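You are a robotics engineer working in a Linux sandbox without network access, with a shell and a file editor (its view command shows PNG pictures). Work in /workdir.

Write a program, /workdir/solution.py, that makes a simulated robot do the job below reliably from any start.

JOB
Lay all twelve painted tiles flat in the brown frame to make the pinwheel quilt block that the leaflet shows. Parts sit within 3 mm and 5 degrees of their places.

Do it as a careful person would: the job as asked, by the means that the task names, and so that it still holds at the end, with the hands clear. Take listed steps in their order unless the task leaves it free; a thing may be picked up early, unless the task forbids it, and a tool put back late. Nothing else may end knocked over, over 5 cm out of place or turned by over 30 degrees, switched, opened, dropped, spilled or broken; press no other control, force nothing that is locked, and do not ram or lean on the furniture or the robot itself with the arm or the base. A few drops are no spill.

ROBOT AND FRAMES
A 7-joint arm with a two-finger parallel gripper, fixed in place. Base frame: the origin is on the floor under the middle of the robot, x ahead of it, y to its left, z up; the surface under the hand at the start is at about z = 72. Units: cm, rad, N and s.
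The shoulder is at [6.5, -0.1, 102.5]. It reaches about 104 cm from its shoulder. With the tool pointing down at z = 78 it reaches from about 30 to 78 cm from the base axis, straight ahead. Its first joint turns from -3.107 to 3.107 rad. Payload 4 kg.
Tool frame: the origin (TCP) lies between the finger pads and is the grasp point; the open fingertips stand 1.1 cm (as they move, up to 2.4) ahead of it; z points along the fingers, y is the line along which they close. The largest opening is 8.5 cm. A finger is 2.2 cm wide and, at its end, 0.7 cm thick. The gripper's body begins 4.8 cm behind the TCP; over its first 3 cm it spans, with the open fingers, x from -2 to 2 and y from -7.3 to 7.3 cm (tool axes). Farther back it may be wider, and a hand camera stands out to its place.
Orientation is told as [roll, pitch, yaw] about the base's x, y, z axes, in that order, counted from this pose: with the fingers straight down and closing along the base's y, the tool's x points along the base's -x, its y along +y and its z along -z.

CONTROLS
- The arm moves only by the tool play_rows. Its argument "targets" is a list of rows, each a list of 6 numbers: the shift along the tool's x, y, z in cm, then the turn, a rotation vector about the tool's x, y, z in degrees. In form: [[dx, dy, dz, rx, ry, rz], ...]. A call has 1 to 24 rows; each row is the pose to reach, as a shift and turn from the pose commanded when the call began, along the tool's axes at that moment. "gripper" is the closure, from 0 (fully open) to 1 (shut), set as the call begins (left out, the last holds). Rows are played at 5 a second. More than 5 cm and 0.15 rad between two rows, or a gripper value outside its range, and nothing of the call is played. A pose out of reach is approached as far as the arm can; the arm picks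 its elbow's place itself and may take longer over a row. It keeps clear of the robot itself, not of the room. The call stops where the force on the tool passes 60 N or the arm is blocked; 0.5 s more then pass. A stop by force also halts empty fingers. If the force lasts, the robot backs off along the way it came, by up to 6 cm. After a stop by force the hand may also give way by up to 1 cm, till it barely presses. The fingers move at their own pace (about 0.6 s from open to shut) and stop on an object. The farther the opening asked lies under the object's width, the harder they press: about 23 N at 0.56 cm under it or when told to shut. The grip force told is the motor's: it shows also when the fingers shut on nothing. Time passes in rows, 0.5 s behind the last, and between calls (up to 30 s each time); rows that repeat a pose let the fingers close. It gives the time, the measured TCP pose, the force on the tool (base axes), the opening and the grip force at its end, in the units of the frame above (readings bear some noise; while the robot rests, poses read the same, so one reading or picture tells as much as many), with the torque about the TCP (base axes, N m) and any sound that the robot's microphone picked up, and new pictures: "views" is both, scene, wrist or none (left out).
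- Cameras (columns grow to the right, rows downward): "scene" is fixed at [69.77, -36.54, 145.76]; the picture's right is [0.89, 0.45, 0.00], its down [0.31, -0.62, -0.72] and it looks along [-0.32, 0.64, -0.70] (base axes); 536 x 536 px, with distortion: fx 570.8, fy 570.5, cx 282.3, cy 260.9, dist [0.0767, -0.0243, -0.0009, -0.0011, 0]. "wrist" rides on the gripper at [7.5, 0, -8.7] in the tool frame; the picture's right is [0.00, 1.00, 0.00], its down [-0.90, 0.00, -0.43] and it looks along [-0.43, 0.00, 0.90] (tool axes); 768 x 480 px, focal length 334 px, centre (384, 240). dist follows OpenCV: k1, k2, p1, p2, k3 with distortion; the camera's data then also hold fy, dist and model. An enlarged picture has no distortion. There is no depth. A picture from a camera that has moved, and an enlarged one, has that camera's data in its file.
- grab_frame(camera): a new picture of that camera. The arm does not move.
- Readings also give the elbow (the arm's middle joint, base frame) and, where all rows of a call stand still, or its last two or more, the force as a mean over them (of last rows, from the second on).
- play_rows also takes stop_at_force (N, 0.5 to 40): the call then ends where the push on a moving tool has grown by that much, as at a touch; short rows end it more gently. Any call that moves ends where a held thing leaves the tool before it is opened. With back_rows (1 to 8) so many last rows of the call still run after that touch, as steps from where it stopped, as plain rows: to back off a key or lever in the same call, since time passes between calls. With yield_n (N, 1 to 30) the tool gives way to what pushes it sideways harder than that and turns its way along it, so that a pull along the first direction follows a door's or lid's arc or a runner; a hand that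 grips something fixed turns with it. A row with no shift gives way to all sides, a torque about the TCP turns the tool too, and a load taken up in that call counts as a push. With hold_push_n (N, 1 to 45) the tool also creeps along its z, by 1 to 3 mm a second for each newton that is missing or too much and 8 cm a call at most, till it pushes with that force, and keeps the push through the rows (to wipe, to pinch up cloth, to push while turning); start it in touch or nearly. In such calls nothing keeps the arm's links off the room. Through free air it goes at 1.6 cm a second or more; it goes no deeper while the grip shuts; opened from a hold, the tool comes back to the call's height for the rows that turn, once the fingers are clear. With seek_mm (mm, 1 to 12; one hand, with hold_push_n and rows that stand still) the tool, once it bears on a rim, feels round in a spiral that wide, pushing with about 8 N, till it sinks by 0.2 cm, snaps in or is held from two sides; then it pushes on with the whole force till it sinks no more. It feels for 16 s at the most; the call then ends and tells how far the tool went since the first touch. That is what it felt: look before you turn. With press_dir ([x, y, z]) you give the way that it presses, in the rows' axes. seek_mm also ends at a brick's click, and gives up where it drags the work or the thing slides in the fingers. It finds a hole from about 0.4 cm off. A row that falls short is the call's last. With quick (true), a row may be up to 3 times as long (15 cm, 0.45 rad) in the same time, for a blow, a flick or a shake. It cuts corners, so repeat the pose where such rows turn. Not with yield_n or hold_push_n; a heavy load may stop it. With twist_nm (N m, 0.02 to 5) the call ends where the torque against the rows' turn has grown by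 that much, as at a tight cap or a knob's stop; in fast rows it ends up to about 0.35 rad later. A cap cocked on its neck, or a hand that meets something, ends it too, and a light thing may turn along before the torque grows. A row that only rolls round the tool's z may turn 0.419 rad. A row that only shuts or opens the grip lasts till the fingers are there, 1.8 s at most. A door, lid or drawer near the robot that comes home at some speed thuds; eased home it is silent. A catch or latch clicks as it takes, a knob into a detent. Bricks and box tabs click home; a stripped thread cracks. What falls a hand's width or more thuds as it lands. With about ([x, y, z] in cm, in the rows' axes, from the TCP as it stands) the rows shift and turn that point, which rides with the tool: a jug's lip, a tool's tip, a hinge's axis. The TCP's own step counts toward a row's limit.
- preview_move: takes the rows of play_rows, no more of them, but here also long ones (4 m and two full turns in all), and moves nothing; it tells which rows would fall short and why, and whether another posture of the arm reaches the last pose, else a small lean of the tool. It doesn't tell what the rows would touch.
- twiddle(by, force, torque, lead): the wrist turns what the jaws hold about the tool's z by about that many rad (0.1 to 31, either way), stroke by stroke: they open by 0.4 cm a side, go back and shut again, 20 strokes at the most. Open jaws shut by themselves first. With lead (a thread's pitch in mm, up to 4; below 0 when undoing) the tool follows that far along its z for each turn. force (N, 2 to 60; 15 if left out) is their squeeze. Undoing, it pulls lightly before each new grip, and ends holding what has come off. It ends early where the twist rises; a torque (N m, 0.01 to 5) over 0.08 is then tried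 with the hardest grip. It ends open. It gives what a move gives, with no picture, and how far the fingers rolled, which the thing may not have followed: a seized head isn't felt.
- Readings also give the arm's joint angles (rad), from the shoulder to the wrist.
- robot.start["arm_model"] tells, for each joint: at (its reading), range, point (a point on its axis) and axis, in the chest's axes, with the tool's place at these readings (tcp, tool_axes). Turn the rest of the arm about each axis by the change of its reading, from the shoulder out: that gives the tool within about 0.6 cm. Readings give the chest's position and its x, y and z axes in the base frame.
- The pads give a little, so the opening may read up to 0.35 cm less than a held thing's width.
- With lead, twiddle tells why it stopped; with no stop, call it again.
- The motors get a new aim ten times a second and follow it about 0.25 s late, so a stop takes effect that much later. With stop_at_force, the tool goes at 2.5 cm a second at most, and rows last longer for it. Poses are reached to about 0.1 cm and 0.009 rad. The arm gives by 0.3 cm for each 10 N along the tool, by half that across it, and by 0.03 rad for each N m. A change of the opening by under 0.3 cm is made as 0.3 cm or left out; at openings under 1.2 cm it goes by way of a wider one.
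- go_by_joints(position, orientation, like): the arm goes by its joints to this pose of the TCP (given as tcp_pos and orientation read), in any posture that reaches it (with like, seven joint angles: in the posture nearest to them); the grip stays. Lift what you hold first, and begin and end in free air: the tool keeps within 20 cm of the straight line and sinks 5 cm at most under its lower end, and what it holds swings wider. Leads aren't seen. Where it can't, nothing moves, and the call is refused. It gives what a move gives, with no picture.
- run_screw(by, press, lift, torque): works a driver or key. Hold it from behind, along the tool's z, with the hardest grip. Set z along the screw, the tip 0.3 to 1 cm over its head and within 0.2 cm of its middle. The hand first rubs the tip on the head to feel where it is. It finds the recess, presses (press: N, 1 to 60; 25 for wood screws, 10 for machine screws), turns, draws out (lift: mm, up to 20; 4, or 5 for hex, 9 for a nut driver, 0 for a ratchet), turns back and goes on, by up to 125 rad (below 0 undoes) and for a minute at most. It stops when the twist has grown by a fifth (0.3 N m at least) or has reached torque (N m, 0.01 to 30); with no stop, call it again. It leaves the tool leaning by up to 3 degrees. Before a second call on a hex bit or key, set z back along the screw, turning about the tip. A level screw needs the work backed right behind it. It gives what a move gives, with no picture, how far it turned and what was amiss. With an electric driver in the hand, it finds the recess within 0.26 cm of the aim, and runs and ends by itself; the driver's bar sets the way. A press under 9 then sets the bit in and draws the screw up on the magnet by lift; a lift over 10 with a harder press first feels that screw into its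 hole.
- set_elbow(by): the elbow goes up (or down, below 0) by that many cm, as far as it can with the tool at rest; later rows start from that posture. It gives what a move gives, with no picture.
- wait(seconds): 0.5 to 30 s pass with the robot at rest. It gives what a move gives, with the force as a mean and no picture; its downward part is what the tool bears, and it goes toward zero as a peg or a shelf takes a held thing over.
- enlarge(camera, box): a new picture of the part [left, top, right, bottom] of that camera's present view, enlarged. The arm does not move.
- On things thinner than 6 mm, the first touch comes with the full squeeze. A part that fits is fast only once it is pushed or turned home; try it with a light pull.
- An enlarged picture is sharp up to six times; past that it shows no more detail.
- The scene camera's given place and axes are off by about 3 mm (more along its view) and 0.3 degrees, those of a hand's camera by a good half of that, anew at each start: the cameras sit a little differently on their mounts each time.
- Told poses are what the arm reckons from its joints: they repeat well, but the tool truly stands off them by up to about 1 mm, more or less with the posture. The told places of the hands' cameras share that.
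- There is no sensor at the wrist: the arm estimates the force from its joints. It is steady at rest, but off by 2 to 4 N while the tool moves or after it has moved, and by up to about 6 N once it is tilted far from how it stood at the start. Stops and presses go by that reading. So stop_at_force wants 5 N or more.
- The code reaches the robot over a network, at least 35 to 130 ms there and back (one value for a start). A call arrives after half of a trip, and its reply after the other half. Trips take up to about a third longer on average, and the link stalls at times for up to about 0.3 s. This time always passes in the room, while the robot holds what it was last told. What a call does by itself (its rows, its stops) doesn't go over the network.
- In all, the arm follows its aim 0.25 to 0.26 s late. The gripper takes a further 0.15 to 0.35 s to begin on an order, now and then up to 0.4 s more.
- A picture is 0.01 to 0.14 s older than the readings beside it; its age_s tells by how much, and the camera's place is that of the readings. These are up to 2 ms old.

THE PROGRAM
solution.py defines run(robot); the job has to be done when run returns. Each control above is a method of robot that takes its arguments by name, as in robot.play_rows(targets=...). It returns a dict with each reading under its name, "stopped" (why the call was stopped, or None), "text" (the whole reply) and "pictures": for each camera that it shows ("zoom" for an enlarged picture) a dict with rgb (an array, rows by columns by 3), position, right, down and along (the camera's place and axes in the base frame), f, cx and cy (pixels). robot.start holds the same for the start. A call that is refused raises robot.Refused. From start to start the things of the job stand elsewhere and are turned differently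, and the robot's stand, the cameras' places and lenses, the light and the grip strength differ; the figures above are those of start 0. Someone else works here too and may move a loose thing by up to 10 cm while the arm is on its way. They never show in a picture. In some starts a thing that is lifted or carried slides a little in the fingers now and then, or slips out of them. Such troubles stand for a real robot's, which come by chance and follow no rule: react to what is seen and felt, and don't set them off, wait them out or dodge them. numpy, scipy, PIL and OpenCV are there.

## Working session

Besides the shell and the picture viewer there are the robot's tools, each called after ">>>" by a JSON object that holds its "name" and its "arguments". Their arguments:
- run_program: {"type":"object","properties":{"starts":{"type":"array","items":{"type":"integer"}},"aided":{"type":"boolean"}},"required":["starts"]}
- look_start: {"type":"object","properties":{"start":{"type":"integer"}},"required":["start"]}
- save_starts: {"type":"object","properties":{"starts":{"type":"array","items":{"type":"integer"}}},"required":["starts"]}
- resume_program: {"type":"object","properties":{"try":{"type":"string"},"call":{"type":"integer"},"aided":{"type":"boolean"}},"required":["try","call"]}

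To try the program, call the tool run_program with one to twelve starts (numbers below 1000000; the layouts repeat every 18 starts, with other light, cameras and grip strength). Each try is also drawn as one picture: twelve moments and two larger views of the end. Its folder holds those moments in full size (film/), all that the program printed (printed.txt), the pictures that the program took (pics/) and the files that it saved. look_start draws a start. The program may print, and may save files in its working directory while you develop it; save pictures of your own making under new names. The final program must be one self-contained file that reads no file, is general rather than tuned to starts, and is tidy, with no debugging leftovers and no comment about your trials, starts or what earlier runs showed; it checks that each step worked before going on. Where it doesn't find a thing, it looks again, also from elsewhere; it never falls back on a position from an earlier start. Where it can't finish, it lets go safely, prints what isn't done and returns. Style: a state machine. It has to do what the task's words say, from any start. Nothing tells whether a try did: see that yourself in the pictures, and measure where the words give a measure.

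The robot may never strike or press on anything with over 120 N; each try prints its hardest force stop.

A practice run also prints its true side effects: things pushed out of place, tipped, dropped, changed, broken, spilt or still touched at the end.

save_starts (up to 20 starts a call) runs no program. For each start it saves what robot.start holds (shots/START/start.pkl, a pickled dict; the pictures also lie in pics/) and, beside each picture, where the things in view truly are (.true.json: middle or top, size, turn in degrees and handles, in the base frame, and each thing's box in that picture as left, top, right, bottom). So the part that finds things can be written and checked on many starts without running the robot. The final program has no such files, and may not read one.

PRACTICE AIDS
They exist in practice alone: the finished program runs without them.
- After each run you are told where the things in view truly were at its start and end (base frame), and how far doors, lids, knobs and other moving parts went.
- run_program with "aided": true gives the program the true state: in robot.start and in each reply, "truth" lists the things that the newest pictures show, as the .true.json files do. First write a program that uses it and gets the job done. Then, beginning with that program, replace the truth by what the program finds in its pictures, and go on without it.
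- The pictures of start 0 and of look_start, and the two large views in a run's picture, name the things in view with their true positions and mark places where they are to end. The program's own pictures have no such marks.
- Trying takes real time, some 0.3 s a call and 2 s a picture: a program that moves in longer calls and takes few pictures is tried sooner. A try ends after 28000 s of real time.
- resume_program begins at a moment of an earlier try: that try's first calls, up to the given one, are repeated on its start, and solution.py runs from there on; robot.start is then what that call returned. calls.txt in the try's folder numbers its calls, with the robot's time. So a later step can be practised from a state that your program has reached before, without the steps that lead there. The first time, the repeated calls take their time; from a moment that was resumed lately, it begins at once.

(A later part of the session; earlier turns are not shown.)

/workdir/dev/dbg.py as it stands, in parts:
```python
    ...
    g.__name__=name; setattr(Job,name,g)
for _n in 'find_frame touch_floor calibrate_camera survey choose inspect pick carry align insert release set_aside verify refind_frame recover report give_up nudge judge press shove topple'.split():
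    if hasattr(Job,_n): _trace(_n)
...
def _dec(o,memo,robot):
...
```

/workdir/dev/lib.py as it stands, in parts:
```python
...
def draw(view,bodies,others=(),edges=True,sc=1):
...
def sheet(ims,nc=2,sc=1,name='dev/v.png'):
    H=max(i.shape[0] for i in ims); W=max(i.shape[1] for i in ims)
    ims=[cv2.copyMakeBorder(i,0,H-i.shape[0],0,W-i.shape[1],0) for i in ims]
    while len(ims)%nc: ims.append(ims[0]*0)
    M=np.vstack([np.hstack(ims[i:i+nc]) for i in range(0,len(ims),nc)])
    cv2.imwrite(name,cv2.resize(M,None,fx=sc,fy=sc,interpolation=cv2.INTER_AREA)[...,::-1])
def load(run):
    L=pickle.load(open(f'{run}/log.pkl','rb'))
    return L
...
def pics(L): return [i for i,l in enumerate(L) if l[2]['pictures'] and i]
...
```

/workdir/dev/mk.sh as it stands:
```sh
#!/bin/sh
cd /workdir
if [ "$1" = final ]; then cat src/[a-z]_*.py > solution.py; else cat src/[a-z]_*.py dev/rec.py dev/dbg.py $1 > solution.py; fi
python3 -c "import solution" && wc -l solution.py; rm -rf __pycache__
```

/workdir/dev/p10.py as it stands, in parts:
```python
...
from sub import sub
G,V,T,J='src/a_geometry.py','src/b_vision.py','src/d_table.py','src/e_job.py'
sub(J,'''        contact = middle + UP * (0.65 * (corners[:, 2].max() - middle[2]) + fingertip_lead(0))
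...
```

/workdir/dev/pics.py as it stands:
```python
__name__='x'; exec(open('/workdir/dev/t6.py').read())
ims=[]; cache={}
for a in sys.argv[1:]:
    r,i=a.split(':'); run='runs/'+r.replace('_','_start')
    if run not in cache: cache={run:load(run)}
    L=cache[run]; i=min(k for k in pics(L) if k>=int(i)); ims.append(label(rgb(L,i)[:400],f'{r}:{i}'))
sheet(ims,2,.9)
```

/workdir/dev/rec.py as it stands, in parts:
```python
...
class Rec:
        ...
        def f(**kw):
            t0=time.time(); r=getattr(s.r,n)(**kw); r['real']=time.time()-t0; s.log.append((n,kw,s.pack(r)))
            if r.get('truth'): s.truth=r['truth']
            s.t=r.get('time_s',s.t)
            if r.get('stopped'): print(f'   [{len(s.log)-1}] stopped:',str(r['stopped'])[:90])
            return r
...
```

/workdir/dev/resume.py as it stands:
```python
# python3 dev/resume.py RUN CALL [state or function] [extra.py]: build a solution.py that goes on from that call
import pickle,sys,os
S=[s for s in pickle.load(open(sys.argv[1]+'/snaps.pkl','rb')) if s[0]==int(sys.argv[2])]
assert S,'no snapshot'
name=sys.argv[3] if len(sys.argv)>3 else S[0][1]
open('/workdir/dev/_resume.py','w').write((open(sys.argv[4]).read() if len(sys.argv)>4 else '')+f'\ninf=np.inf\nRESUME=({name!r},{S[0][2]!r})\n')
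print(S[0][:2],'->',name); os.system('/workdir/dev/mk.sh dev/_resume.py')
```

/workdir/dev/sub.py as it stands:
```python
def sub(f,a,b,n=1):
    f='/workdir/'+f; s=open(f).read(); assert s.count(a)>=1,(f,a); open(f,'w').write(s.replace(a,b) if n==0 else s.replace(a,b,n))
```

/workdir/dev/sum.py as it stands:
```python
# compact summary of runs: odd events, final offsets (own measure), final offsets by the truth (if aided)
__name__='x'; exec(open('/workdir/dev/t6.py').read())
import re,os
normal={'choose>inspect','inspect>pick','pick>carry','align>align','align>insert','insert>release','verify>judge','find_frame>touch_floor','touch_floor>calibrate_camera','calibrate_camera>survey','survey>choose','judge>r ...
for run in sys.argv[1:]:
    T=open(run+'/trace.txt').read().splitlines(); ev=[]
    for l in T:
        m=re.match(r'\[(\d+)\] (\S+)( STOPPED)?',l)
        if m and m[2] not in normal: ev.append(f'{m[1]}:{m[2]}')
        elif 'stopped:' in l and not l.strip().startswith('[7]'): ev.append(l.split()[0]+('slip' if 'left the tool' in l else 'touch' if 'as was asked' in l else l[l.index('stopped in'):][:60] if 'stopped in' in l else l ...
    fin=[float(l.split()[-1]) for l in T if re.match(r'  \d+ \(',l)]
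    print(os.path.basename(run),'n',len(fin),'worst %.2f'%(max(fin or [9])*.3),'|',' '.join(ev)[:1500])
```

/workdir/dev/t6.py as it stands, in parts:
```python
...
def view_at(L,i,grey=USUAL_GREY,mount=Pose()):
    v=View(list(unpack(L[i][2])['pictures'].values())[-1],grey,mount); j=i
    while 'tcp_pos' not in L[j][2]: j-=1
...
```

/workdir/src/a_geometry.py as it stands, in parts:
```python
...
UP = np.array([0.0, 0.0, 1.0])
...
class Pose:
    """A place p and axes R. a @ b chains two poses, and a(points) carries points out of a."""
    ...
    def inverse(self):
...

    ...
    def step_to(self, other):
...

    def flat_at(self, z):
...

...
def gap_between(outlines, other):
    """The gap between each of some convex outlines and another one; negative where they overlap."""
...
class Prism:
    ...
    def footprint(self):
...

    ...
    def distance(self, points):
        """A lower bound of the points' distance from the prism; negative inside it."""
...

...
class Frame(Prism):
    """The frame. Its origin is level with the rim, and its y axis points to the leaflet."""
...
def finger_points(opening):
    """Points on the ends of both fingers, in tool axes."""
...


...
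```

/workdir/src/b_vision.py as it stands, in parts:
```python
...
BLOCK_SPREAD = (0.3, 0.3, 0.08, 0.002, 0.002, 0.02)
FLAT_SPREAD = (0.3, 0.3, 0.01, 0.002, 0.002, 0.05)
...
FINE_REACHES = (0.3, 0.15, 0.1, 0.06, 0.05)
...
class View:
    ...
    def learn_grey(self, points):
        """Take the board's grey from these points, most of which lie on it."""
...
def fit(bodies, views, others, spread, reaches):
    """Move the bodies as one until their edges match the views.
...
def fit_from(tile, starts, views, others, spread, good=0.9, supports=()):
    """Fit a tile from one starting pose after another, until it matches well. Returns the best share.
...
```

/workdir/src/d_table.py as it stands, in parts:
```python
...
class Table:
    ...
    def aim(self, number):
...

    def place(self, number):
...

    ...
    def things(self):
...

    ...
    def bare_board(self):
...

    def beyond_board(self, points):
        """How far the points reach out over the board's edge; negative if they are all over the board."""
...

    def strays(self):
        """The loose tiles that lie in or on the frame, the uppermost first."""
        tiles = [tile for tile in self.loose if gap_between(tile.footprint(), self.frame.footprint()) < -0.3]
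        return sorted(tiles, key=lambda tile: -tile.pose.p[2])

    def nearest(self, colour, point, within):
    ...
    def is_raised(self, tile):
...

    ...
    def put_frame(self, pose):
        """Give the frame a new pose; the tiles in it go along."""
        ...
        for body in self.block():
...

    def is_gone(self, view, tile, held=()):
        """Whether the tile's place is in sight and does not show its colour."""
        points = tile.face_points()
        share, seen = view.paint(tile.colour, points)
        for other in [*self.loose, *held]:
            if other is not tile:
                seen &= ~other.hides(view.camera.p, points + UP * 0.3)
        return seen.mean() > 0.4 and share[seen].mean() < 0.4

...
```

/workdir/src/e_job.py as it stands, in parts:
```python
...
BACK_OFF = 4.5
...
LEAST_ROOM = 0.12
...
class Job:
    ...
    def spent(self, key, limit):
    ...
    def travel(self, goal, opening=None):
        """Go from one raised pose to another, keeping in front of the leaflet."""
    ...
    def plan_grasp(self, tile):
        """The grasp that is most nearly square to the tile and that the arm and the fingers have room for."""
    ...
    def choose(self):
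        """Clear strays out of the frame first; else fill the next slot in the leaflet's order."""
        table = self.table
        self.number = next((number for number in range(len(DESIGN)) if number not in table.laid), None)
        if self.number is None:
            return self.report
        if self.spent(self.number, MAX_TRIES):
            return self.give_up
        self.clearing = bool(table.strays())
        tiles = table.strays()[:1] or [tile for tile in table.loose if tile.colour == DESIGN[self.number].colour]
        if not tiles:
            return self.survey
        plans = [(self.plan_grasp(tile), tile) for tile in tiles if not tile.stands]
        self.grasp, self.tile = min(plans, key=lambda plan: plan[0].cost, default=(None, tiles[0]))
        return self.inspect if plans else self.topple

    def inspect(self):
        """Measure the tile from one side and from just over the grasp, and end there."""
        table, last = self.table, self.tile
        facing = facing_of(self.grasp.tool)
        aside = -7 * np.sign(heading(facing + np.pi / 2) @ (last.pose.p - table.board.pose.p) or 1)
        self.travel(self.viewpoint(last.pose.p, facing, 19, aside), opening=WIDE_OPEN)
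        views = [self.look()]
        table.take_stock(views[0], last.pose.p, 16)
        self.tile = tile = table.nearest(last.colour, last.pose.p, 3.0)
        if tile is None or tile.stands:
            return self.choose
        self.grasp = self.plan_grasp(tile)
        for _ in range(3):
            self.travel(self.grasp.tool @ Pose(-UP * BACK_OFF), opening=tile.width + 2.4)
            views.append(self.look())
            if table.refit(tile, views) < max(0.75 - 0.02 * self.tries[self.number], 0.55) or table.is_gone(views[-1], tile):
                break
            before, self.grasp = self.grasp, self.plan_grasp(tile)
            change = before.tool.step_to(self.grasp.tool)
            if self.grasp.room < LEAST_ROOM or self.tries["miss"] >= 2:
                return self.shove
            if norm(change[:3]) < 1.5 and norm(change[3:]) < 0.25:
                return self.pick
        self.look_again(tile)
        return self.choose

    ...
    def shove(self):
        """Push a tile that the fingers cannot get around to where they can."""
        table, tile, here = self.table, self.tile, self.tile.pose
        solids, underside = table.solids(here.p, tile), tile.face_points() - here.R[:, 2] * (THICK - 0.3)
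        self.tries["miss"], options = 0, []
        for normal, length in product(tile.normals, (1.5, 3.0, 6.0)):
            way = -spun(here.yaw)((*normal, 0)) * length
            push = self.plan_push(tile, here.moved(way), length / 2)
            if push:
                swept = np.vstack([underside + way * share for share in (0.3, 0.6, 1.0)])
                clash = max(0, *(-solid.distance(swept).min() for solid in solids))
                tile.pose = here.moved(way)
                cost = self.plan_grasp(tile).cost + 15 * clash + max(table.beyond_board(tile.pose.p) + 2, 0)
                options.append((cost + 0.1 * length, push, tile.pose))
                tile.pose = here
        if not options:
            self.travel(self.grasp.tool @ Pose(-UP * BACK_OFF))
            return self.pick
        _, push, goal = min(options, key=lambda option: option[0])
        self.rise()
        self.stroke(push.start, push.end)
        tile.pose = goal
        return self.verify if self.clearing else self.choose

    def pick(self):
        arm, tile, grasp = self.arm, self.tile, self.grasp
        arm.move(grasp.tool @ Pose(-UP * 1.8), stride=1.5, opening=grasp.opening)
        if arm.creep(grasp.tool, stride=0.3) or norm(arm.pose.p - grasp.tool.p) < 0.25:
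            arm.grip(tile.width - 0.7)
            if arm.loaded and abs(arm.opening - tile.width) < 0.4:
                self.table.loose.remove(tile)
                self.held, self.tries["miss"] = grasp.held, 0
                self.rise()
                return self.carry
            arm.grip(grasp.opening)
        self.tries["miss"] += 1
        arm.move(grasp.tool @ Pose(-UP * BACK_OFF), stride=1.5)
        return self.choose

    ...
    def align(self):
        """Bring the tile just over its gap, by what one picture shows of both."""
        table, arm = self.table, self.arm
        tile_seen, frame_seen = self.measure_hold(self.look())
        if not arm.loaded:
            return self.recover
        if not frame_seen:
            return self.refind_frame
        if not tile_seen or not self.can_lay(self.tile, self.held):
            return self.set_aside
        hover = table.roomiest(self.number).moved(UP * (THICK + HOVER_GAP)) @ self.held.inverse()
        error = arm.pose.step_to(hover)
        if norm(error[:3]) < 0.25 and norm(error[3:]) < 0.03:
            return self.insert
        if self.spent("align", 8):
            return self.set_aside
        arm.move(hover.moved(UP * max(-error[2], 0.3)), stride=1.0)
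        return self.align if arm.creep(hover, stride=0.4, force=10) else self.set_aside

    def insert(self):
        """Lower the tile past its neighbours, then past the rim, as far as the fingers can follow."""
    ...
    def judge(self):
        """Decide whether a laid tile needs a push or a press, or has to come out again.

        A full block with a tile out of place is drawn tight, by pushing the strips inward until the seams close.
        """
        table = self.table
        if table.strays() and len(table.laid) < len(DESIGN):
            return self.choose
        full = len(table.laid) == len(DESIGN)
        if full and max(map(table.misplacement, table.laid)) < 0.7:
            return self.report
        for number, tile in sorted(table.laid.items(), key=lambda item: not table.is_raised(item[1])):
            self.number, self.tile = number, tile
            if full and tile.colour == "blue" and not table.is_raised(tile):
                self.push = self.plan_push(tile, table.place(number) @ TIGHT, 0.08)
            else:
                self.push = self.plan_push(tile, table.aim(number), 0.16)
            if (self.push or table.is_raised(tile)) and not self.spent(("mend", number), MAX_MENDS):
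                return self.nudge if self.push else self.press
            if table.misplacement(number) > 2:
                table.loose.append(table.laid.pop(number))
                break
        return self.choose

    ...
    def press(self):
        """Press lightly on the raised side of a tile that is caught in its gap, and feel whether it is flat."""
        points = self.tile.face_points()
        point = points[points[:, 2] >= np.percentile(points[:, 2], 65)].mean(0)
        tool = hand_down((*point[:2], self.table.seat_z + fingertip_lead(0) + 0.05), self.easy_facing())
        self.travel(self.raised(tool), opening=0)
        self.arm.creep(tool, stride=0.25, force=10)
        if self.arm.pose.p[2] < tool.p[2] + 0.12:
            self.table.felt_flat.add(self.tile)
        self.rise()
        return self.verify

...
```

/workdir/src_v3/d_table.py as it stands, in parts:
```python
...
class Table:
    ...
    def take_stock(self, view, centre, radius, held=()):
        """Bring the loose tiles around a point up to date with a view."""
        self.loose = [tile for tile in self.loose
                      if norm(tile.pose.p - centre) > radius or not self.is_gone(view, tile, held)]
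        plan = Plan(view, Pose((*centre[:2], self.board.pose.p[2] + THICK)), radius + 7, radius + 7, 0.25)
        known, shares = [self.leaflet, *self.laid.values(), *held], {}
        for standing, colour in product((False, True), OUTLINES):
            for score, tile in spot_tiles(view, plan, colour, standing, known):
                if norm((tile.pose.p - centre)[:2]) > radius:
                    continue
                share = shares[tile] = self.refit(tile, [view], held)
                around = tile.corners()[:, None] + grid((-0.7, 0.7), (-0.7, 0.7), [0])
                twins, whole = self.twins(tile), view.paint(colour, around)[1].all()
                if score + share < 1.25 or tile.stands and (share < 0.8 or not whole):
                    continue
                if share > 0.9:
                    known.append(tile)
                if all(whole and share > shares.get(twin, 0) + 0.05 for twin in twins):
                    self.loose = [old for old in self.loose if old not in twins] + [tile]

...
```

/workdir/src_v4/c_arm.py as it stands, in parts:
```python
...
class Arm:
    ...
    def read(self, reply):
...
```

```bash
cd /workdir && python3 dev/sum.py runs/021_* | cut -c1-1300; awk -F'[][]' '$2>=170' runs/021_start1/trace.txt | cut -c1-200 | grep -v 'align>align' | head -48
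```

```text
021_start1 n 4 worst 0.14 | 0:DROP1 63:recover>verify 79:carry>set_aside [80]slip 79:set_aside 81:recover>choose 0:DROP3 142:recover>verify 158:carry>set_aside 158:set_aside>verify 0:DROP4 203:recover>verify 211:inspect>shove [218]touch 215:shove>verify 225:inspect>shove [232]touch 229:shove>verify 239:inspect>shove [246]touch 243:shove>verify 253:inspect>choose 260:inspect>choose 268:inspect>shove [275]touch 272:shove>verify 282:inspect>shove [289]touch 286:shove>verify 296:inspect>shove [303]touch 300:shove>verify 306:verify>refind_frame 310:refind_frame>verify 317:inspect>shove [324]touch 321:shove>verify 327:verify>refind_frame 329:refind_frame>verify 336:inspect>shove [343]touch 340:shove>verify 350:inspect>choose 357:inspect>choose 364:inspect>shove [371]touch 368:shove>verify 378:inspect>choose 385:inspect>choose 392:inspect>choose 399:inspect>choose 406:inspect>choose 413:inspect>choose 420:inspect>choose 427:inspect>choose 434:inspect>shove [441]touch 438:shove>verify 444:verify>refind_frame 446:refind_frame>verify 453:inspect>shove [460]touch 457:shove>verify 467:choose>give_up 467:give_up>report
021_start11 n 12 worst 0.21 | [36]slip 33:pick 37:recover>choose 0:DROP0 52:recover>verify 68:carry>set_aside [69]slip 68:set_aside 70:recover>verify 0:DROP1 112:recover>verify 120:judge>nudge 120:nudge>verify 131:judge>nudge 131:nudge>verify 142:judge>nudge 142:nudge>verify 153:judge>nudge 153:nudge>verify 164:judge>nudge 164:nudge>verify 175:judge>nudge 175:nudge>verify 194:carry>set_aside 194:set_aside>verify [259]slip 259:carry 260:recover>verify 276:carry>set_aside 276:set_aside>verify 0:DROP4 321:recover>verify 329:judge>nudge 329:nudge>verify 0:DROP7 398:recover>verify 406:inspect>shove 410:shove>verify 428:carry>set_aside 428:set_aside>verify 439:judge>nudge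 439:nudge>verify [503]slip 500:pick 504:recover>verify 0:DROP9 523:recover>verify 539:carry>set_aside 539:set_aside>verify 0:DROP11 608:recover>verify 616:judge>nudge 616:nudge>verify 627:judge>nudge 627:nudge>verify 638:judge>nudge 638:nudge>verify 649:judge>nudge 649:nudge>verify 660:judge>nudge 660:nudge>verify 671:judge>nudge 671:nudge>verify 682:judge>nudge 682:nudge>verify 693:judge>nudge 693:nudge>verify 704:judge>nudge 704:nudge>verify 715:inspect>shove [722]touch 719:shove>verify 729:judge>press 729:press>verify 736:inspect>shove [743]touch 740:shove>verify 746:verify>refind_frame 748:refind_frame>verify 755:
021_start13 n 12 worst 0.14 | [83]slip 83:carry 84:recover>choose [95]slip 92:pick 96:recover>choose 100:inspect>choose 0:DROP2 122:recover>verify 138:carry>set_aside 138:set_aside>verify 172:choose>topple 172:topple>choose 184:choose>topple 184:topple>choose 0:DROP5 254:recover>verify 270:carry>set_aside 270:set_aside>verify 0:DROP6 315:recover>verify 346:choose>topple 346:topple>verify 0:DROP8 395:recover>verify 403:inspect>choose 418:carry>set_aside 418:set_aside>verify [460]slip 460:carry 461:recover>verify 477:carry>set_aside 477:set_aside>verify 0:DROP10 522:recover>verify 538:carry>set_aside 538:set_aside>verify [557]slip 557:carry 558:recover>verify 574:carry>set_aside 574:set_aside>verify
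021_start4 n 12 worst 0.17 | 0:DROP2 86:recover>verify 94:judge>nudge 94:nudge>verify 105:judge>nudge 105:nudge>verify 0:DROP3 127:recover>verify 143:carry>set_aside [144]slip 143:set_aside 145:recover>verify [184]slip 184:carry 185:recover>verify 224:carry>set_aside 224:set_aside>verify 0:DROP5 246:recover>verify 262:carry>set_aside 262:set_aside>verify [304]slip 304:carry 305:recover>verify 313:judge>nudge 313:nudge>verify 324:judge>nudge 324:nudge>verify 335:judge>nudge 335:nudge>verify 346:judge>nudge 346:nudge>verify 357:judge>nudge 357:nudge>verify 368:judge>nudge 368:nudge>verify 0:DROP7 390:recover>verify 406:carry>set_aside 406:set_aside>verify 0:DROP8 451:recover>verify 0:DROP9 493:recover>verify [533]slip 532:carry 534:recover>verify 565:choose>survey 565:survey>verify 581:inspect>choose 588:choose>topple 588:topple>verify 0:DROP11 615:recover>verify 623:judge>nudge 623:nudge>verify
021_start7 n 12 worst 0.14 | 29:inspect>choose 0:DROP0 51:recover>verify 67:carry>set_aside 67:set_aside>verify 0:DROP2 136:recover>verify 152:carry>set_aside 152:set_aside>verify 0:DROP8 312:recover>verify 0:DROP10 354:recover>verify 362:judge>nudge 362:nudge>verify 0:DROP11 384:recover>verify 392:judge>nudge 392:nudge>verify 403:judge>nudge 403:nudge>verify 414:judge>press 414:press>verify 421:judge>nudge 421:nudge>verify 432:judge>press 432:press>verify 439:judge>press 439:press>verify 446:judge>nudge 446:nudge>verify 457:judge>nudge 457:nudge>verify
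[173] pick>carry w 2.32 f 18.1
[181] align>insert q(1.00 1.00) hold(-0.04 0.01 -0.02)(0.0 0.3 -0.2) at (0.22 0.18 1.63) 0.5d t0.2 gaps(0.33 0.28 -0.15 -0.16)
[182] insert>release q(1.00 0.94) hold(-0.07 0.03 0.03)(0.0 0.0 -0.2) at (-0.11 -0.00 0.10) -0.1d t0.3 gaps(0.00 0.05 0.18 0.07) q3 -0.5 sw 0.1
[188] verify>judge q(1.00 1.00 1.00 1.00 0.99 1.00) (0.06 0.07 -0.00) -0.1d t0.1 gaps(0.18 0.18 0.02 -0.00) err(0.08 0.00 0.04) dyaw -0.2 tilt 0/0
[192] choose>inspect slot 4 red (46.4 20.9 74.0) cost 0.06
[192] inspect>pick q1.00 err(0.03 -0.00 -0.02) dyaw -0.1 tilt 0/0 cost 0.00 rp(-0 0) swing 0.5
[196] pick>carry w 4.17 f 17.8
[203] recover>verify r y c c c y c r
[207] verify>judge q(1.00 0.99 1.00 1.00 1.00 0.99 1.00) laid [0, 1, 2, 3] strays [('red', '(47.1 7.9 74.8)', 0)]
[211] choose>inspect slot 4 red (47.1 7.9 74.8) cost 16.98
[211] inspect>shove room -0.27 cost 17.03
   [218] stopped: stopped in row 9: the force on the tool changed by as much as was asked; the commanded pos
[215] shove>verify 
[221] verify>judge q(1.00 1.00 1.00 0.89 1.00 1.00 1.00) laid [0, 1, 2, 3] strays [('red', '(47.9 8.1 74.8)', 0)]
[225] choose>inspect slot 4 red (47.9 8.1 74.8) cost 17.32
[225] inspect>shove room -0.28 cost 16.94
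   [232] stopped: stopped in row 6: the force on the tool changed by as much as was asked; the commanded pos
[229] shove>verify 
[235] verify>judge q(1.00 0.82 1.00 0.90 1.00 1.00 1.00) laid [0, 1, 2, 3] strays [('red', '(48.2 8.1 74.8)', 0)]
[239] choose>inspect slot 4 red (48.2 8.1 74.8) cost 17.20
[239] inspect>shove room -0.31 cost 17.84
   [246] stopped: stopped in row 5: the force on the tool changed by as much as was asked; the commanded pos
[243] shove>verify 
[249] verify>judge q(0.80 0.92 0.96 0.85 1.00 1.00 1.00) laid [0, 1, 2, 3] strays [('red', '(48.6 8.1 74.8)', 0)]
[253] choose>inspect slot 4 red (48.6 8.1 74.8) cost 17.36
[253] inspect>choose 
[260] choose>inspect slot 4 red (49.1 8.7 75.9) cost 0.86
[260] inspect>choose 
[268] choose>inspect slot 4 red (49.1 8.4 76.0) cost 0.73
[268] inspect>shove room -0.27 cost 16.68
   [275] stopped: stopped in row 5: the force on the tool changed by as much as was asked; the commanded pos
[272] shove>verify 
[278] verify>judge q(0.82 0.93 1.00 0.90 1.00 1.00 1.00) laid [0, 1, 2, 3] strays [('red', '(48.9 8.1 74.8)', 0)]
[282] choose>inspect slot 4 red (48.9 8.1 74.8) cost 17.35
[282] inspect>shove room -0.29 cost 17.26
   [289] stopped: stopped in row 6: the force on the tool changed by as much as was asked; the commanded pos
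[286] shove>verify 
[292] verify>judge q(0.70 0.88 0.92 0.88 1.00 1.00 1.00) laid [0, 1, 2, 3] strays [('red', '(49.2 8.1 74.8)', 0)]
[296] choose>inspect slot 4 red (49.2 8.1 74.8) cost 17.57
[296] inspect>shove room -0.30 cost 17.63
   [303] stopped: stopped in row 7: the force on the tool changed by as much as was asked; the commanded pos
[300] shove>verify 
[306] verify>refind_frame q(0.65 0.31) laid [0, 1, 2, 3] strays [('red', '(50.5 9.6 74.8)', 0)]
[310] refind_frame>verify 
[313] verify>judge q(1.00 1.00 0.97 0.98 1.00 1.00 0.98) laid [0, 1, 2, 3] strays [('red', '(49.9 9.0 74.8)', 0)]
[317] choose>inspect slot 4 red (49.9 9.0 74.8) cost 17.44
[317] inspect>shove room -0.29 cost 17.28
   [324] stopped: stopped in row 7: the force on the tool changed by as much as was asked; the commanded pos
```

```bash
cd /workdir && python3 dev/pics.py 021_1:210 021_1:224 021_1:252 021_1:330 021_11:615 021_11:714
```

```text
(no output)
```

View /workdir/dev/v.png

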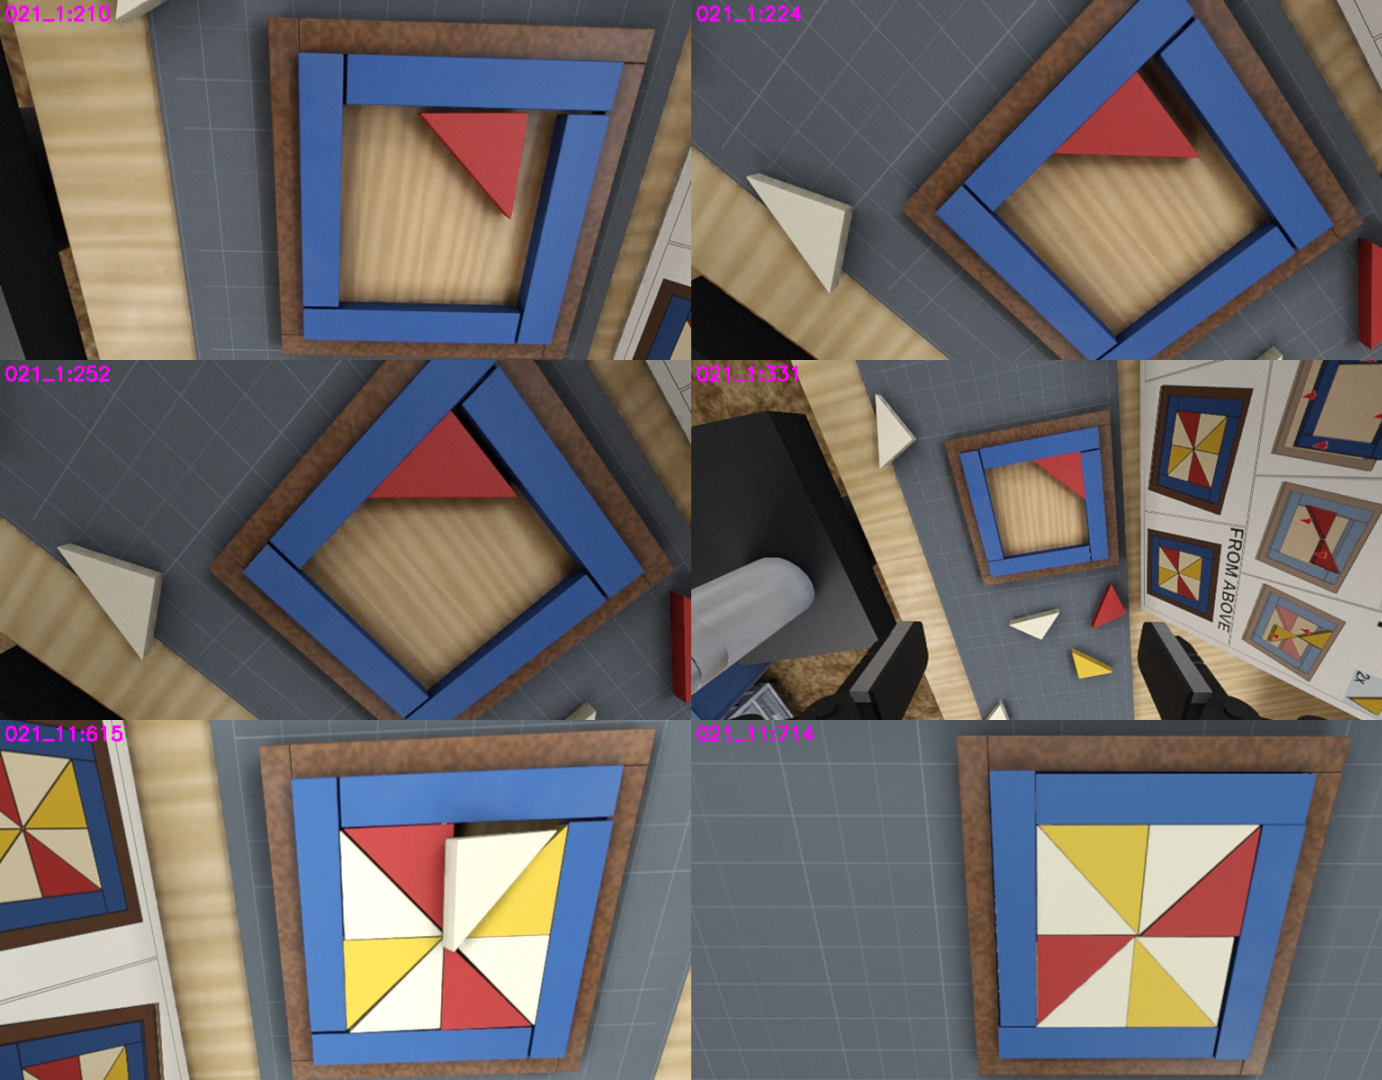

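```bash
cd /workdir && awk -F'[][]' '$2>=608' runs/021_start11/trace.txt | cut -c1-250 | grep -v 'nudge>verify' | sed 's/gaps([^)]*)//' | head -48; awk -F'[][]' '$2>=305 && $2<=380' runs/021_start4/trace.txt | cut -c1-200 | grep 'judge>'; awk -F'[][]' '$2>=384' runs/021_start7/trace.txt | cut -c1-200 | grep 'judge>'
```

```text
[608] recover>verify c
[612] verify>judge q(1.00 1.00 0.86 0.94 0.67 0.66 1.00 0.98 0.97 1.00 0.94 1.00 0.99 1.00 1.00 0.88 0.94 0.67 0.68 1.00 0.99 0.98 1.00 0.96 1.00 1.00 1.00 0.43 1.00) (-0.47 -0.31 1.08) 2.1d t14.1 gaps(0.49 0.53 -0.11 -0.12 0.31 -0.30 0.21 0.27 -0.25
[616] judge>nudge slot 11 (-0.47 -0.31 1.08) 2.1d t14.1 gain 0.47
[623] verify>judge q(1.00 1.00 0.92 0.97 0.66 0.85 1.00 0.99 0.98 1.00 1.00 1.00 1.00 1.00 1.00) (-0.09 -0.19 -0.00) -0.1d t0.0  err(-0.05 0.01 -0.03) dyaw 0.2 tilt 0/0
[627] judge>nudge slot 0 (0.07 0.06 -0.00) 0.1d t0.0 gain 0.18
[634] verify>judge q(1.00 1.00 0.83 1.00 0.68 0.80 1.00 0.99 0.88 0.98 1.00 1.00 1.00 1.00 1.00) (0.07 -0.09 0.00) 0.2d t0.0  err(-0.01 0.07 -0.01) dyaw 0.5 tilt 0/0
[638] judge>nudge slot 1 (0.05 0.07 0.00) 0.0d t0.0 gain 0.19
[645] verify>judge q(1.00 1.00 0.82 0.96 0.81 1.00 0.86 0.98 0.90 1.00 1.00 1.00 1.00 1.00) (0.07 -0.14 0.00) 0.4d t0.1  err(-0.03 -0.04 -0.04) dyaw 0.8 tilt 0/0
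[649] judge>nudge slot 0 (0.09 -0.08 -0.01) 0.2d t0.1 gain 0.09
[656] verify>judge q(1.00 1.00 0.60 0.72 0.82 0.73 0.82 0.99 0.98 0.97 0.89 1.00 1.00 1.00 1.00 1.00) (-0.01 -0.07 0.00) 0.1d t0.0  err(0.00 0.04 0.02) dyaw 0.4 tilt 0/0
[660] judge>nudge slot 2 (0.05 0.07 0.00) 0.0d t0.0 gain 0.19
[667] verify>judge q(1.00 0.99 0.65 0.79 0.98 0.86 0.99 0.80 0.83 0.97 0.84 0.64 0.88 1.00 1.00 1.00 1.00) (0.07 -0.09 0.00) 0.3d t0.1  err(-0.01 0.00 -0.02) dyaw 0.5 tilt 0/0
[671] judge>nudge slot 0 (-0.08 -0.12 0.52) -0.1d t3.5 gain 0.22
[678] verify>judge q(1.00 0.99 0.64 0.85 0.97 0.95 1.00 0.81 0.99 0.87 0.67 0.91 1.00 1.00 1.00 1.00) (-0.01 -0.12 0.53) 0.5d t4.0  err(-0.04 0.07 0.48) dyaw 0.7 tilt 4/0
[682] judge>nudge slot 0 (-0.01 -0.12 0.53) 0.5d t4.0 gain 0.23
[689] verify>judge q(1.00 1.00 0.58 0.76 0.98 0.85 1.00 0.85 0.92 0.83 0.68 0.89 1.00 1.00 1.00 1.00) (-0.02 -0.12 0.57) 0.5d t4.4  err(-0.03 0.08 0.54) dyaw 0.7 tilt 4/0
[693] judge>nudge slot 0 (-0.02 -0.12 0.57) 0.5d t4.4 gain 0.23
[700] verify>judge q(1.00 0.99 0.65 0.86 0.98 0.89 1.00 0.88 0.95 0.82 0.62 0.88 1.00 1.00 1.00 1.00) (-0.08 -0.12 0.49) -0.2d t4.9  err(0.00 0.13 0.43) dyaw 0.0 tilt 5/0
[704] judge>nudge slot 0 (-0.08 -0.12 0.49) -0.2d t4.9 gain 0.22
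[711] verify>judge q(1.00 1.00 0.68 0.92 1.00 1.00 1.00 0.75 0.94 0.89 0.83 0.66 0.88 1.00 1.00 1.00 1.00) (-0.00 -0.12 0.53) 0.4d t4.2  err(-0.06 0.06 0.48) dyaw 0.7 tilt 4/0
[715] choose>inspect slot 0 blue (56.5 -2.6 75.3) cost 1.76
[715] inspect>shove room -0.34 cost 18.99
   [722] stopped: stopped in row 7: the force on the tool changed by as much as was asked; the commanded pos
[719] shove>verify 
[725] verify>judge q(1.00 0.96 0.99 0.77 0.81 0.99 0.69 0.80 0.84 1.00 0.62 0.86 1.00 1.00 1.00 1.00 0.68 0.89 0.75 0.96 0.47 0.57 0.18 0.53 0.99 0.78 0.81 0.99 0.69 0.78 0.83 1.00 0.65 0.90 1.00 1.00 1.00 1.00 0.69 0.92) (-0.06 -0.28 0.55) 1.4d t4.0
[729] judge>press slot 7 (0.12 -0.00 0.17) 0.9d t4.7 gain 0.00
[729] press>verify 
[732] verify>judge q(0.99 0.99 0.98 0.86 1.00 0.70 0.70 0.61 0.69 1.00 0.61 1.00 1.00 1.00 1.00 0.70 0.89) (0.04 0.10 0.00) 0.7d t0.0  err(0.23 0.06 -0.05) dyaw -0.0 tilt 0/0
[736] choose>inspect slot 0 blue (56.4 -2.6 75.3) cost 1.83
[736] inspect>shove room -0.34 cost 18.35
   [743] stopped: stopped in row 8: the force on the tool changed by as much as was asked; the commanded pos
[740] shove>verify 
[746] verify>refind_frame q(0.49) laid [1, 2, 3, 4, 5, 6, 7, 8, 9, 10, 11] strays [('blue', '(54.8 -2.6 74.5)', 7)]
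[748] refind_frame>verify 
[751] verify>judge q(0.76 0.98 0.98 0.91 1.00 0.82 0.86 0.95 0.94 1.00 1.00 1.00 1.00 1.00 0.98 0.91 1.00 0.82 0.89 0.97 0.93 1.00 1.00 1.00 1.00 0.96) (-0.02 -0.19 -0.00) 1.1d t0.0  err(-0.05 0.11 -0.04) 
[755] judge>nudge slot 1 (0.05 -0.02 0.00) 0.5d t0.0 gain 0.12
[762] verify>judge q(1.00 1.00 1.00 0.94 0.99 0.82 0.98 0.86 0.85 1.00 1.00 1.00 1.00 0.86) (0.06 -0.07 0.00) 0.2d t0.0  err(0.02 -0.02 -0.04) dyaw 0.2 tilt 0/0
[766] judge>nudge slot 2 (0.04 0.07 0.00) 0.0d t0.0 gain 0.19
[773] verify>judge q(0.99 1.00 0.90 0.83 1.00 0.70 0.81 0.74 0.85 0.81 0.68 1.00 1.00 1.00 1.00 0.83) (0.04 -0.12 0.00) 0.9d t0.0  err(0.02 0.02 -0.02) dyaw 0.7 tilt 0/0
[777] judge>nudge slot 3 (0.08 0.06 0.00) 0.2d t0.0 gain 0.18
[784] verify>judge q(1.00 1.00 0.80 0.84 0.92 0.88 0.85 0.68 0.83 0.99 0.72 1.00 1.00 1.00 1.00 0.70 0.81) (0.07 -0.06 0.00) 0.2d t0.0  err(-0.01 -0.03 0.00) dyaw 0.0 tilt 0/0
[788] judge>press slot 5 (0.02 0.00 0.30) 1.0d t4.9 gain 0.00
[788] press>verify 
[791] verify>judge q(0.99 1.00 0.85 0.84 0.84 0.80 0.91 0.67 0.98 0.80 1.00 1.00 1.00 1.00 0.72 1.00) (0.01 -0.02 0.00) 0.7d t0.0  err(0.15 -0.00 0.00) dyaw 0.6 tilt 0/0
[795] choose>report 
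[795] report>None 
[313] judge>nudge slot 6 (0.90 0.13 0.38) -3.1d t15.4 gain 0.73
[324] judge>nudge slot 6 (0.32 -0.47 0.38) 3.1d t15.2 gain 0.80
[335] judge>nudge slot 6 (0.47 -0.18 0.01) 0.5d t0.1 gain 0.26
[346] judge>nudge slot 6 (0.52 0.02 0.01) -1.7d t0.2 gain 0.39
[357] judge>nudge slot 6 (0.23 -0.29 0.02) 1.4d t0.2 gain 0.36
[368] judge>nudge slot 6 (0.26 0.06 0.01) -0.2d t0.2 gain 0.22
[392] judge>nudge slot 11 (-0.28 -0.12 1.10) 2.5d t15.2 gain 0.48
[403] judge>nudge slot 0 (0.07 0.07 -0.00) 0.0d t0.1 gain 0.19
[414] judge>press slot 5 (-0.01 0.12 0.20) 0.0d t3.3 gain 0.00
[421] judge>nudge slot 1 (0.06 0.06 0.00) -0.0d t0.0 gain 0.18
[432] judge>press slot 4 (0.05 -0.05 0.32) 0.7d t6.4 gain 0.00
[439] judge>press slot 6 (0.09 -0.09 0.17) -0.2d t3.4 gain 0.00
[446] judge>nudge slot 2 (0.01 0.06 0.01) 0.1d t0.0 gain 0.18
[457] judge>nudge slot 3 (0.09 0.07 -0.00) -0.0d t0.0 gain 0.19
[468] judge>report 
```

```bash
cd /workdir && cat > dev/t26.py <<'E'
# flat fits of the laid tiles in a verify state: RUN CALL
exec(open('/workdir/dev/bench.py').read())
run,c=sys.argv[1],int(sys.argv[2]); L=load(run); S=pickle.load(open(run+'/snaps.pkl','rb'))
k=[k for k,s in enumerate(S) if s[0]==c][-1]; j=_dec(S[k][2],{},None); tb=j.table; vs=[]
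for i in [i for i in pics(L) if c<i<=S[k+1][0]]:
    v=view_at(L,i,j.grey,j.mount); v.learn_grey(tb.bare_board()); f=Frame(tb.frame.pose); print(fit([f],[v],tb.things()[1:],BLOCK_SPREAD,FINE_REACHES),tb.frame.pose.step_to(f.pose))
    v.camera=tb.frame.pose@f.pose.inverse()@v.camera; vs.append(v)
for n,t in tb.laid.items():
    q=fit_from(t,[t.pose.flat_at(tb.seat_z),tb.aim(n)],vs,[x for x in tb.things() if x is not t],FLAT_SPREAD,.8); o=tb.place(n).inverse()@t.pose; print(n,round(q,2),o.p.round(2),round(np.degrees(o.yaw),1),end=' | ')
sheet([draw(v,list(tb.laid.values()),tb.things()) for v in vs],2,1)
E
python3 dev/t26.py runs/021_start11 666; grep -n "def draw" -A14 dev/lib.py
```

```text
(1.0, 176) [-0.031 -0.008 -0.028 -0.     0.001  0.001]
(0.9945945945945946, 184) [ 0.003 -0.025 -0.016  0.     0.    -0.   ]
0 0.65 [-0.01 -0.07 -0.01] 0.1 | 1 0.99 [ 0.07 -0.06 -0.01] 0.5 | 2 0.86 [ 0.07 -0.09  0.  ] 0.3 | 3 0.99 [0.03 0.07 0.01] -0.1 | 4 0.8 [ 0.06 -0.04 -0.  ] 0.2 | 5 0.97 [0.02 0.12 0.  ] 0.3 | 6 0.95 [ 0.08  0.01 -0.  ] -0.3 | 7 0.64 [0.15 0.12 0.  ] 0.2 | 8 1.0 [ 0.03 -0.07 -0.  ] 0.1 | 9 1.0 [-0.03 -0.07 -0.  ] 0.3 | 10 1.0 [ 0.06 -0.08  0.  ] 0.2 | 11 1.0 [-0.11 -0.14  0.  ] 0.1 | 9:def draw(view,bodies,others=(),edges=True,sc=1):
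10-    im=np.clip(view.light**(1/2.2)*255-4,0,255).astype(np.uint8); im=cv2.resize(im,None,fx=sc,fy=sc,interpolation=cv2.INTER_CUBIC)
11-    cs,_=cv2.findContours(cv2.resize((view.clear<0.5).astype(np.uint8),None,fx=sc,fy=sc,interpolation=cv2.INTER_NEAREST),cv2.RETR_LIST,cv2.CHAIN_APPROX_SIMPLE); cv2.drawContours(im,cs,-1,(255,0,255),1)
12-    for b in bodies:
13-        if edges:
14-            P,A,m,w=measure_edges(view,b,others,0.05)
15-            for p,mm,ww in zip((view.project(P)+.5)*sc-.5,m,w): cv2.circle(im,tuple(np.round(p*16).astype(int)),20,(0,255,0) if ww>.3 and abs(mm)<.06 else (255,0,0),-1,cv2.LINE_AA,4)
16-        else:
17-            uv=(view.project(b.corners()[:len(b.outline)])+.5)*sc-.5
18-            cv2.polylines(im,[np.round(uv*16).astype(np.int32)],True,(0,255,0),1,cv2.LINE_AA,4)
19-    return im
20-def sheet(ims,nc=2,sc=1,name='dev/v.png'):
21-    H=max(i.shape[0] for i in ims); W=max(i.shape[1] for i in ims)
22-    ims=[cv2.copyMakeBorder(i,0,H-i.shape[0],0,W-i.shape[1],0) for i in ims]
23-    while len(ims)%nc: ims.append(ims[0]*0)
```

View /workdir/dev/v.png

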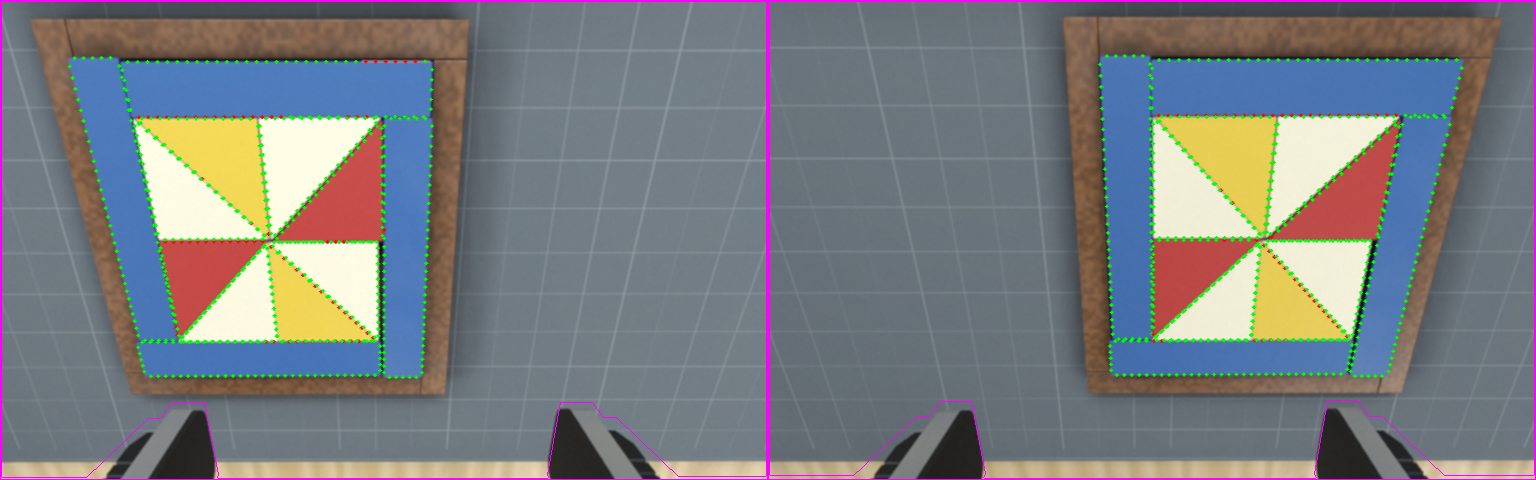

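```bash
cd /workdir && sed -i 's/felt_flat/known_flat/g' src/*.py dev/dbg.py && sed -i "s/ shove topple'/ shove topple make_room'/" dev/dbg.py && cat > dev/p11.py <<'E'
import sys; sys.path.insert(0,'/workdir/dev')
from sub import sub
G,V,T,J='src/a_geometry.py','src/b_vision.py','src/d_table.py','src/e_job.py'
sub(T,'''            if share < (0.6 if tile in self.known_flat else 0.8):
''','''            if share > 0.9:
                self.known_flat.add(tile)
            if share < (0.5 if tile in self.known_flat else 0.8):
''')
sub(T,'''        """The loose tiles that lie in or on the frame, the uppermost first."""
        tiles = [tile for tile in self.loose if gap_between(tile.footprint(), self.frame.footprint()) < -0.3]
        return sorted(tiles, key=lambda tile: -tile.pose.p[2])
''','''        """The loose tiles that lie in or on the frame."""
        return [tile for tile in self.loose if gap_between(tile.footprint(), self.frame.footprint()) < -0.3]
''')
sub(T,'''    def is_gone(self''','''    def take_up(self, number):
        """Count a laid tile as loose again."""
        self.loose.append(self.laid.pop(number))
        self.known_flat.discard(self.loose[-1])

    def is_gone(self''')
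sub(J,"table.strays()[:1] or","table.strays() or")
sub(J,"key=lambda plan: plan[0].cost, default","key=lambda plan: plan[0].cost - 2 * plan[1].pose.p[2], default")
sub(J,'''        self.grasp, self.tile = min(plans, key=lambda plan: plan[0].cost - 2 * plan[1].pose.p[2], default=(None, tiles[0]))
        return self.inspect if plans else self.topple
''','''        if not plans:
            self.tile = tiles[0]
            return self.topple
        self.grasp, self.tile = min(plans, key=lambda plan: plan[0].cost - 2 * plan[1].pose.p[2])
        return self.inspect
''')
sub(J,'''"""Clear strays out of the frame first; else fill the next slot in the leaflet's order."""''',
 '''"""Clear strays out of the frame, else fill the next slot in the leaflet's order. Upper tiles go first."""''')
sub(J,'''                cost = self.plan_grasp(tile).cost + 15 * clash + max(table.beyond_board(tile.pose.p) + 2, 0)
                options.append((cost + 0.1 * length, push, tile.pose))
                tile.pose = here
        if not options:
            self.travel(self.grasp.tool @ Pose(-UP * BACK_OFF))
            return self.pick
''','''                grasp = self.plan_grasp(tile)
                cost = grasp.cost + 15 * clash + max(table.beyond_board(tile.pose.p) + 2, 0) + 0.1 * length
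                if not self.clearing or grasp.room > LEAST_ROOM and clash < 0.3:
                    options.append((cost, push, tile.pose))
                tile.pose = here
        if not options or self.clearing and self.spent(("shove", self.number), 4):
            return self.make_room
''')
sub(J,'''    def pick(self):''','''    def make_room(self):
        """Take out the nearest laid tile that can be gripped, to free a stray. With none, try the tight grasp."""
        table, fingers = self.table, self.grasp.tool(finger_points(self.grasp.opening))
        for number, tile in sorted(table.laid.items(), key=lambda item: item[1].distance(fingers).min()):
            grasp = self.plan_grasp(tile)
            if self.clearing and grasp.room > LEAST_ROOM:
                table.take_up(number)
                self.tile, self.grasp = tile, grasp
                return self.inspect
        self.travel(self.grasp.tool @ Pose(-UP * BACK_OFF))
        return self.pick

    def pick(self):''')
sub(J,'''                return self.refind_frame
            view.camera =''','''                return self.refind_frame
            if not views:
                table.put_frame(frame.pose.flat_at(table.rim_z))
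            view.camera =''')
sub(J,'''                return self.nudge if self.push else self.press
''','''                pressing = not self.push or table.is_raised(tile) and self.tries["mend", number] % 3 == 2
                return self.press if pressing else self.nudge
''')
sub(J,"table.loose.append(table.laid.pop(number))","table.take_up(number)")
E
python3 dev/p11.py && python3 dev/resume.py runs/021_start1 210 choose
```

```text
(210, 'judge') -> chooseTraceback (most recent call last):
  File "<string>", line 1, in <module>
    import solution
  File "/workdir/solution.py", line 1753
    RESUME=('choose',{'_': 'obj', 'c': 'Job', 'id': 139923371895376, 'v': {'arm': {'_': 'obj', 'c': 'Arm', 'id': 139923371895712, 'v': {'shoulder': {'_': 'arr', 'v': [6.0, 0.0, 102.48]}, 'wrist': {'_': 'arr', 'v': [-0.0, -0.0, -30.950008077543373]}, 'pose': {'_': 'Pose', 'p': [38.55, 2.05, 91.42], 'R': [[-0.020794661444691987, 0.9997760986453779, 0.003915945968436583], [0.9997757659299076, 0.02077866498977964, 0.004082271488854376], [0.003999989333341866, 0.003999957333469865, -0.999984000085333]]}, 'opening': 8.51, 'squeeze': 0.0, 'aim': {'_': 'Pose', 'p': [38.57914069317607, 2.052370313161299, 91.43193898928835], 'R': [[-0.02532055234044458, 0.9996789063156135, 0.0009766764016253373], [0.9996788855207852, 0.025319552556658003, 0.001022791401628522], [0.0009977339802872453, 0.0010022604199095288, -0.9999989999999775]]}}}, 'grey': {'_': 'arr', 'v': [-1.169978928565979, -1.1164542078971862, -1.0466348290443421]}, 'mount': {'_': 'Pose', 'p': [0.1581321502504416, 0.03166940690157006, 0.12956
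                                                                                                                                                                                                                                                                                                                                                                                                                                                                                                                                                                                                                                                                                                                                                                                                                                                                                                                                                                                                                                           ^
SyntaxError: invalid syntax. Perhaps you forgot a comma?
```

>>> {"name": "resume_program", "arguments": {"try": "021_start1", "call": 210, "aided": true}}

```text
start 1: the program crashed; ended at 299 s after 0 calls; force stops 0; side effects: none; picture: runs/022_start1/film.png
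truly, at the start (base frame, cm): border strip middle [46.0, 35.0, 73.3], turned 72.0 degrees; red triangle tile middle [44.6, 22.1, 73.3], turned 103.0 degrees; cream triangle tile middle [42.0, -12.1, 73.3], turned 52.0 degrees; border strip middle [42.0, -31.7, 73.3], turned -2.0 degrees; yellow triangle tile middle [50.4, -22.4, 73.3], turned 5.0 degrees; cream triangle tile middle [31.6, 31.5, 73.3], turned 32.0 degrees; border strip middle [34.8, -21.9, 73.3], turned 4.0 degrees; red triangle tile middle [52.7, -11.8, 73.3], turned 110.0 degrees; cream triangle tile middle [28.0, 17.1, 73.3], turned 116.0 degrees; border strip middle [38.0, 48.4, 73.1], turned -178.0 degrees; yellow triangle tile middle [53.5, 33.8, 73.3], turned 89.0 degrees; cream triangle tile middle [30.0, -32.7, 73.3], turned 94.0 degrees; block frame middle [44.5, 3.5, 73.3], turned -90.0 degrees; quilt project board middle [42.5, 3.5, 72.3], turned -90.0 degrees; quilt block leaflet middle [69.2, 6.8, 85.3], turned -91.0 degrees
truly, at the end (base frame, cm): border strip middle [37.3, 4.8, 74.1], turned 90.0 degrees; red triangle tile middle [45.6, 6.4, 74.1], turned -178.0 degrees; cream triangle tile middle [42.0, -12.1, 73.3], turned 52.0 degrees; border strip middle [43.2, -3.8, 74.1], turned 0.0 degrees; yellow triangle tile middle [50.4, -22.4, 73.3], turned 5.0 degrees; cream triangle tile middle [31.6, 31.5, 73.3], turned 32.0 degrees; border strip middle [45.8, 10.8, 74.1], turned 0.0 degrees; red triangle tile middle [52.7, -11.8, 73.3], turned 110.0 degrees; cream triangle tile middle [28.0, 17.1, 73.3], turned 116.0 degrees; border strip middle [51.8, 2.2, 74.1], turned -90.0 degrees; yellow triangle tile middle [53.5, 33.8, 73.3], turned 89.0 degrees; cream triangle tile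 middle [30.0, -32.7, 73.3], turned 94.0 degrees; block frame middle [44.5, 3.5, 73.3], turned -90.0 degrees; quilt project board middle [42.5, 3.5, 72.3], turned -90.0 degrees; quilt block leaflet middle [69.2, 6.8, 85.3], turned -91.0 degrees
Traceback (most recent call last):
  File "solution.py", line 1753
    RESUME=('choose',{'_': 'obj', 'c': 'Job', 'id': 139923371895376, 'v': {'arm': {'_': 'obj', 'c': 'Arm', 'id': 139923371895712, 'v': {'shoulder': {'_': 'arr', 'v': [6.0, 0.0, 102.48]}, 'wrist': {'_': 'arr', 'v': [-0.0, -0.0, -30.950008077543373]}, 'pose': {'_': 'Pose', 'p': [38.55, 2.05, 91.42], 'R': [[-0.020794661444691987, 0.9997760986453779, 0.003915945968436583], [0.9997757659299076, 0.02077866498977964, 0.004082271488854376], [0.003999989333341866, 0.003999957333469865, -0.999984000085333]]}, 'opening': 8.51, 'squeeze': 0.0, 'aim': {'_': 'Pose', 'p': [38.57914069317607, 2.052370313161299, 91.43193898928835], 'R': [[-0.02532055234044458, 0.9996789063156135, 0.0009766764016253373], [0.9996788855207852, 0.025319552556658003, 0.001022791401628522], [0.0009977339802872453, 0.0010022604199095288, -0.9999989999999775]]}}}, 'grey': {'_': 'arr', 'v': [-1.169978928565979, -1.1164542078971862, -1.0466348290443421]}, 'mount': {'_': 'Pose', 'p': [0.1581321502504416, 0.03166940690157006, 0.12956
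                                                                                                                                                                                                                                                                                                                                                                                                                                                                                                                                                                                                                                                                                                                                                                                                                                                                                                                                                                                                                                           ^
SyntaxError: invalid syntax. Perhaps you forgot a comma?
```

```bash
cd /workdir && sed -i "s/^assert S,'no snapshot'/assert S,'no snapshot'; S[0][2]['v'].pop('rng',0)/" dev/resume.py && python3 dev/resume.py runs/021_start1 210 choose 2>&1 | cut -c1-200
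```

```text
1753 solution.py
(210, 'judge') -> choose
```

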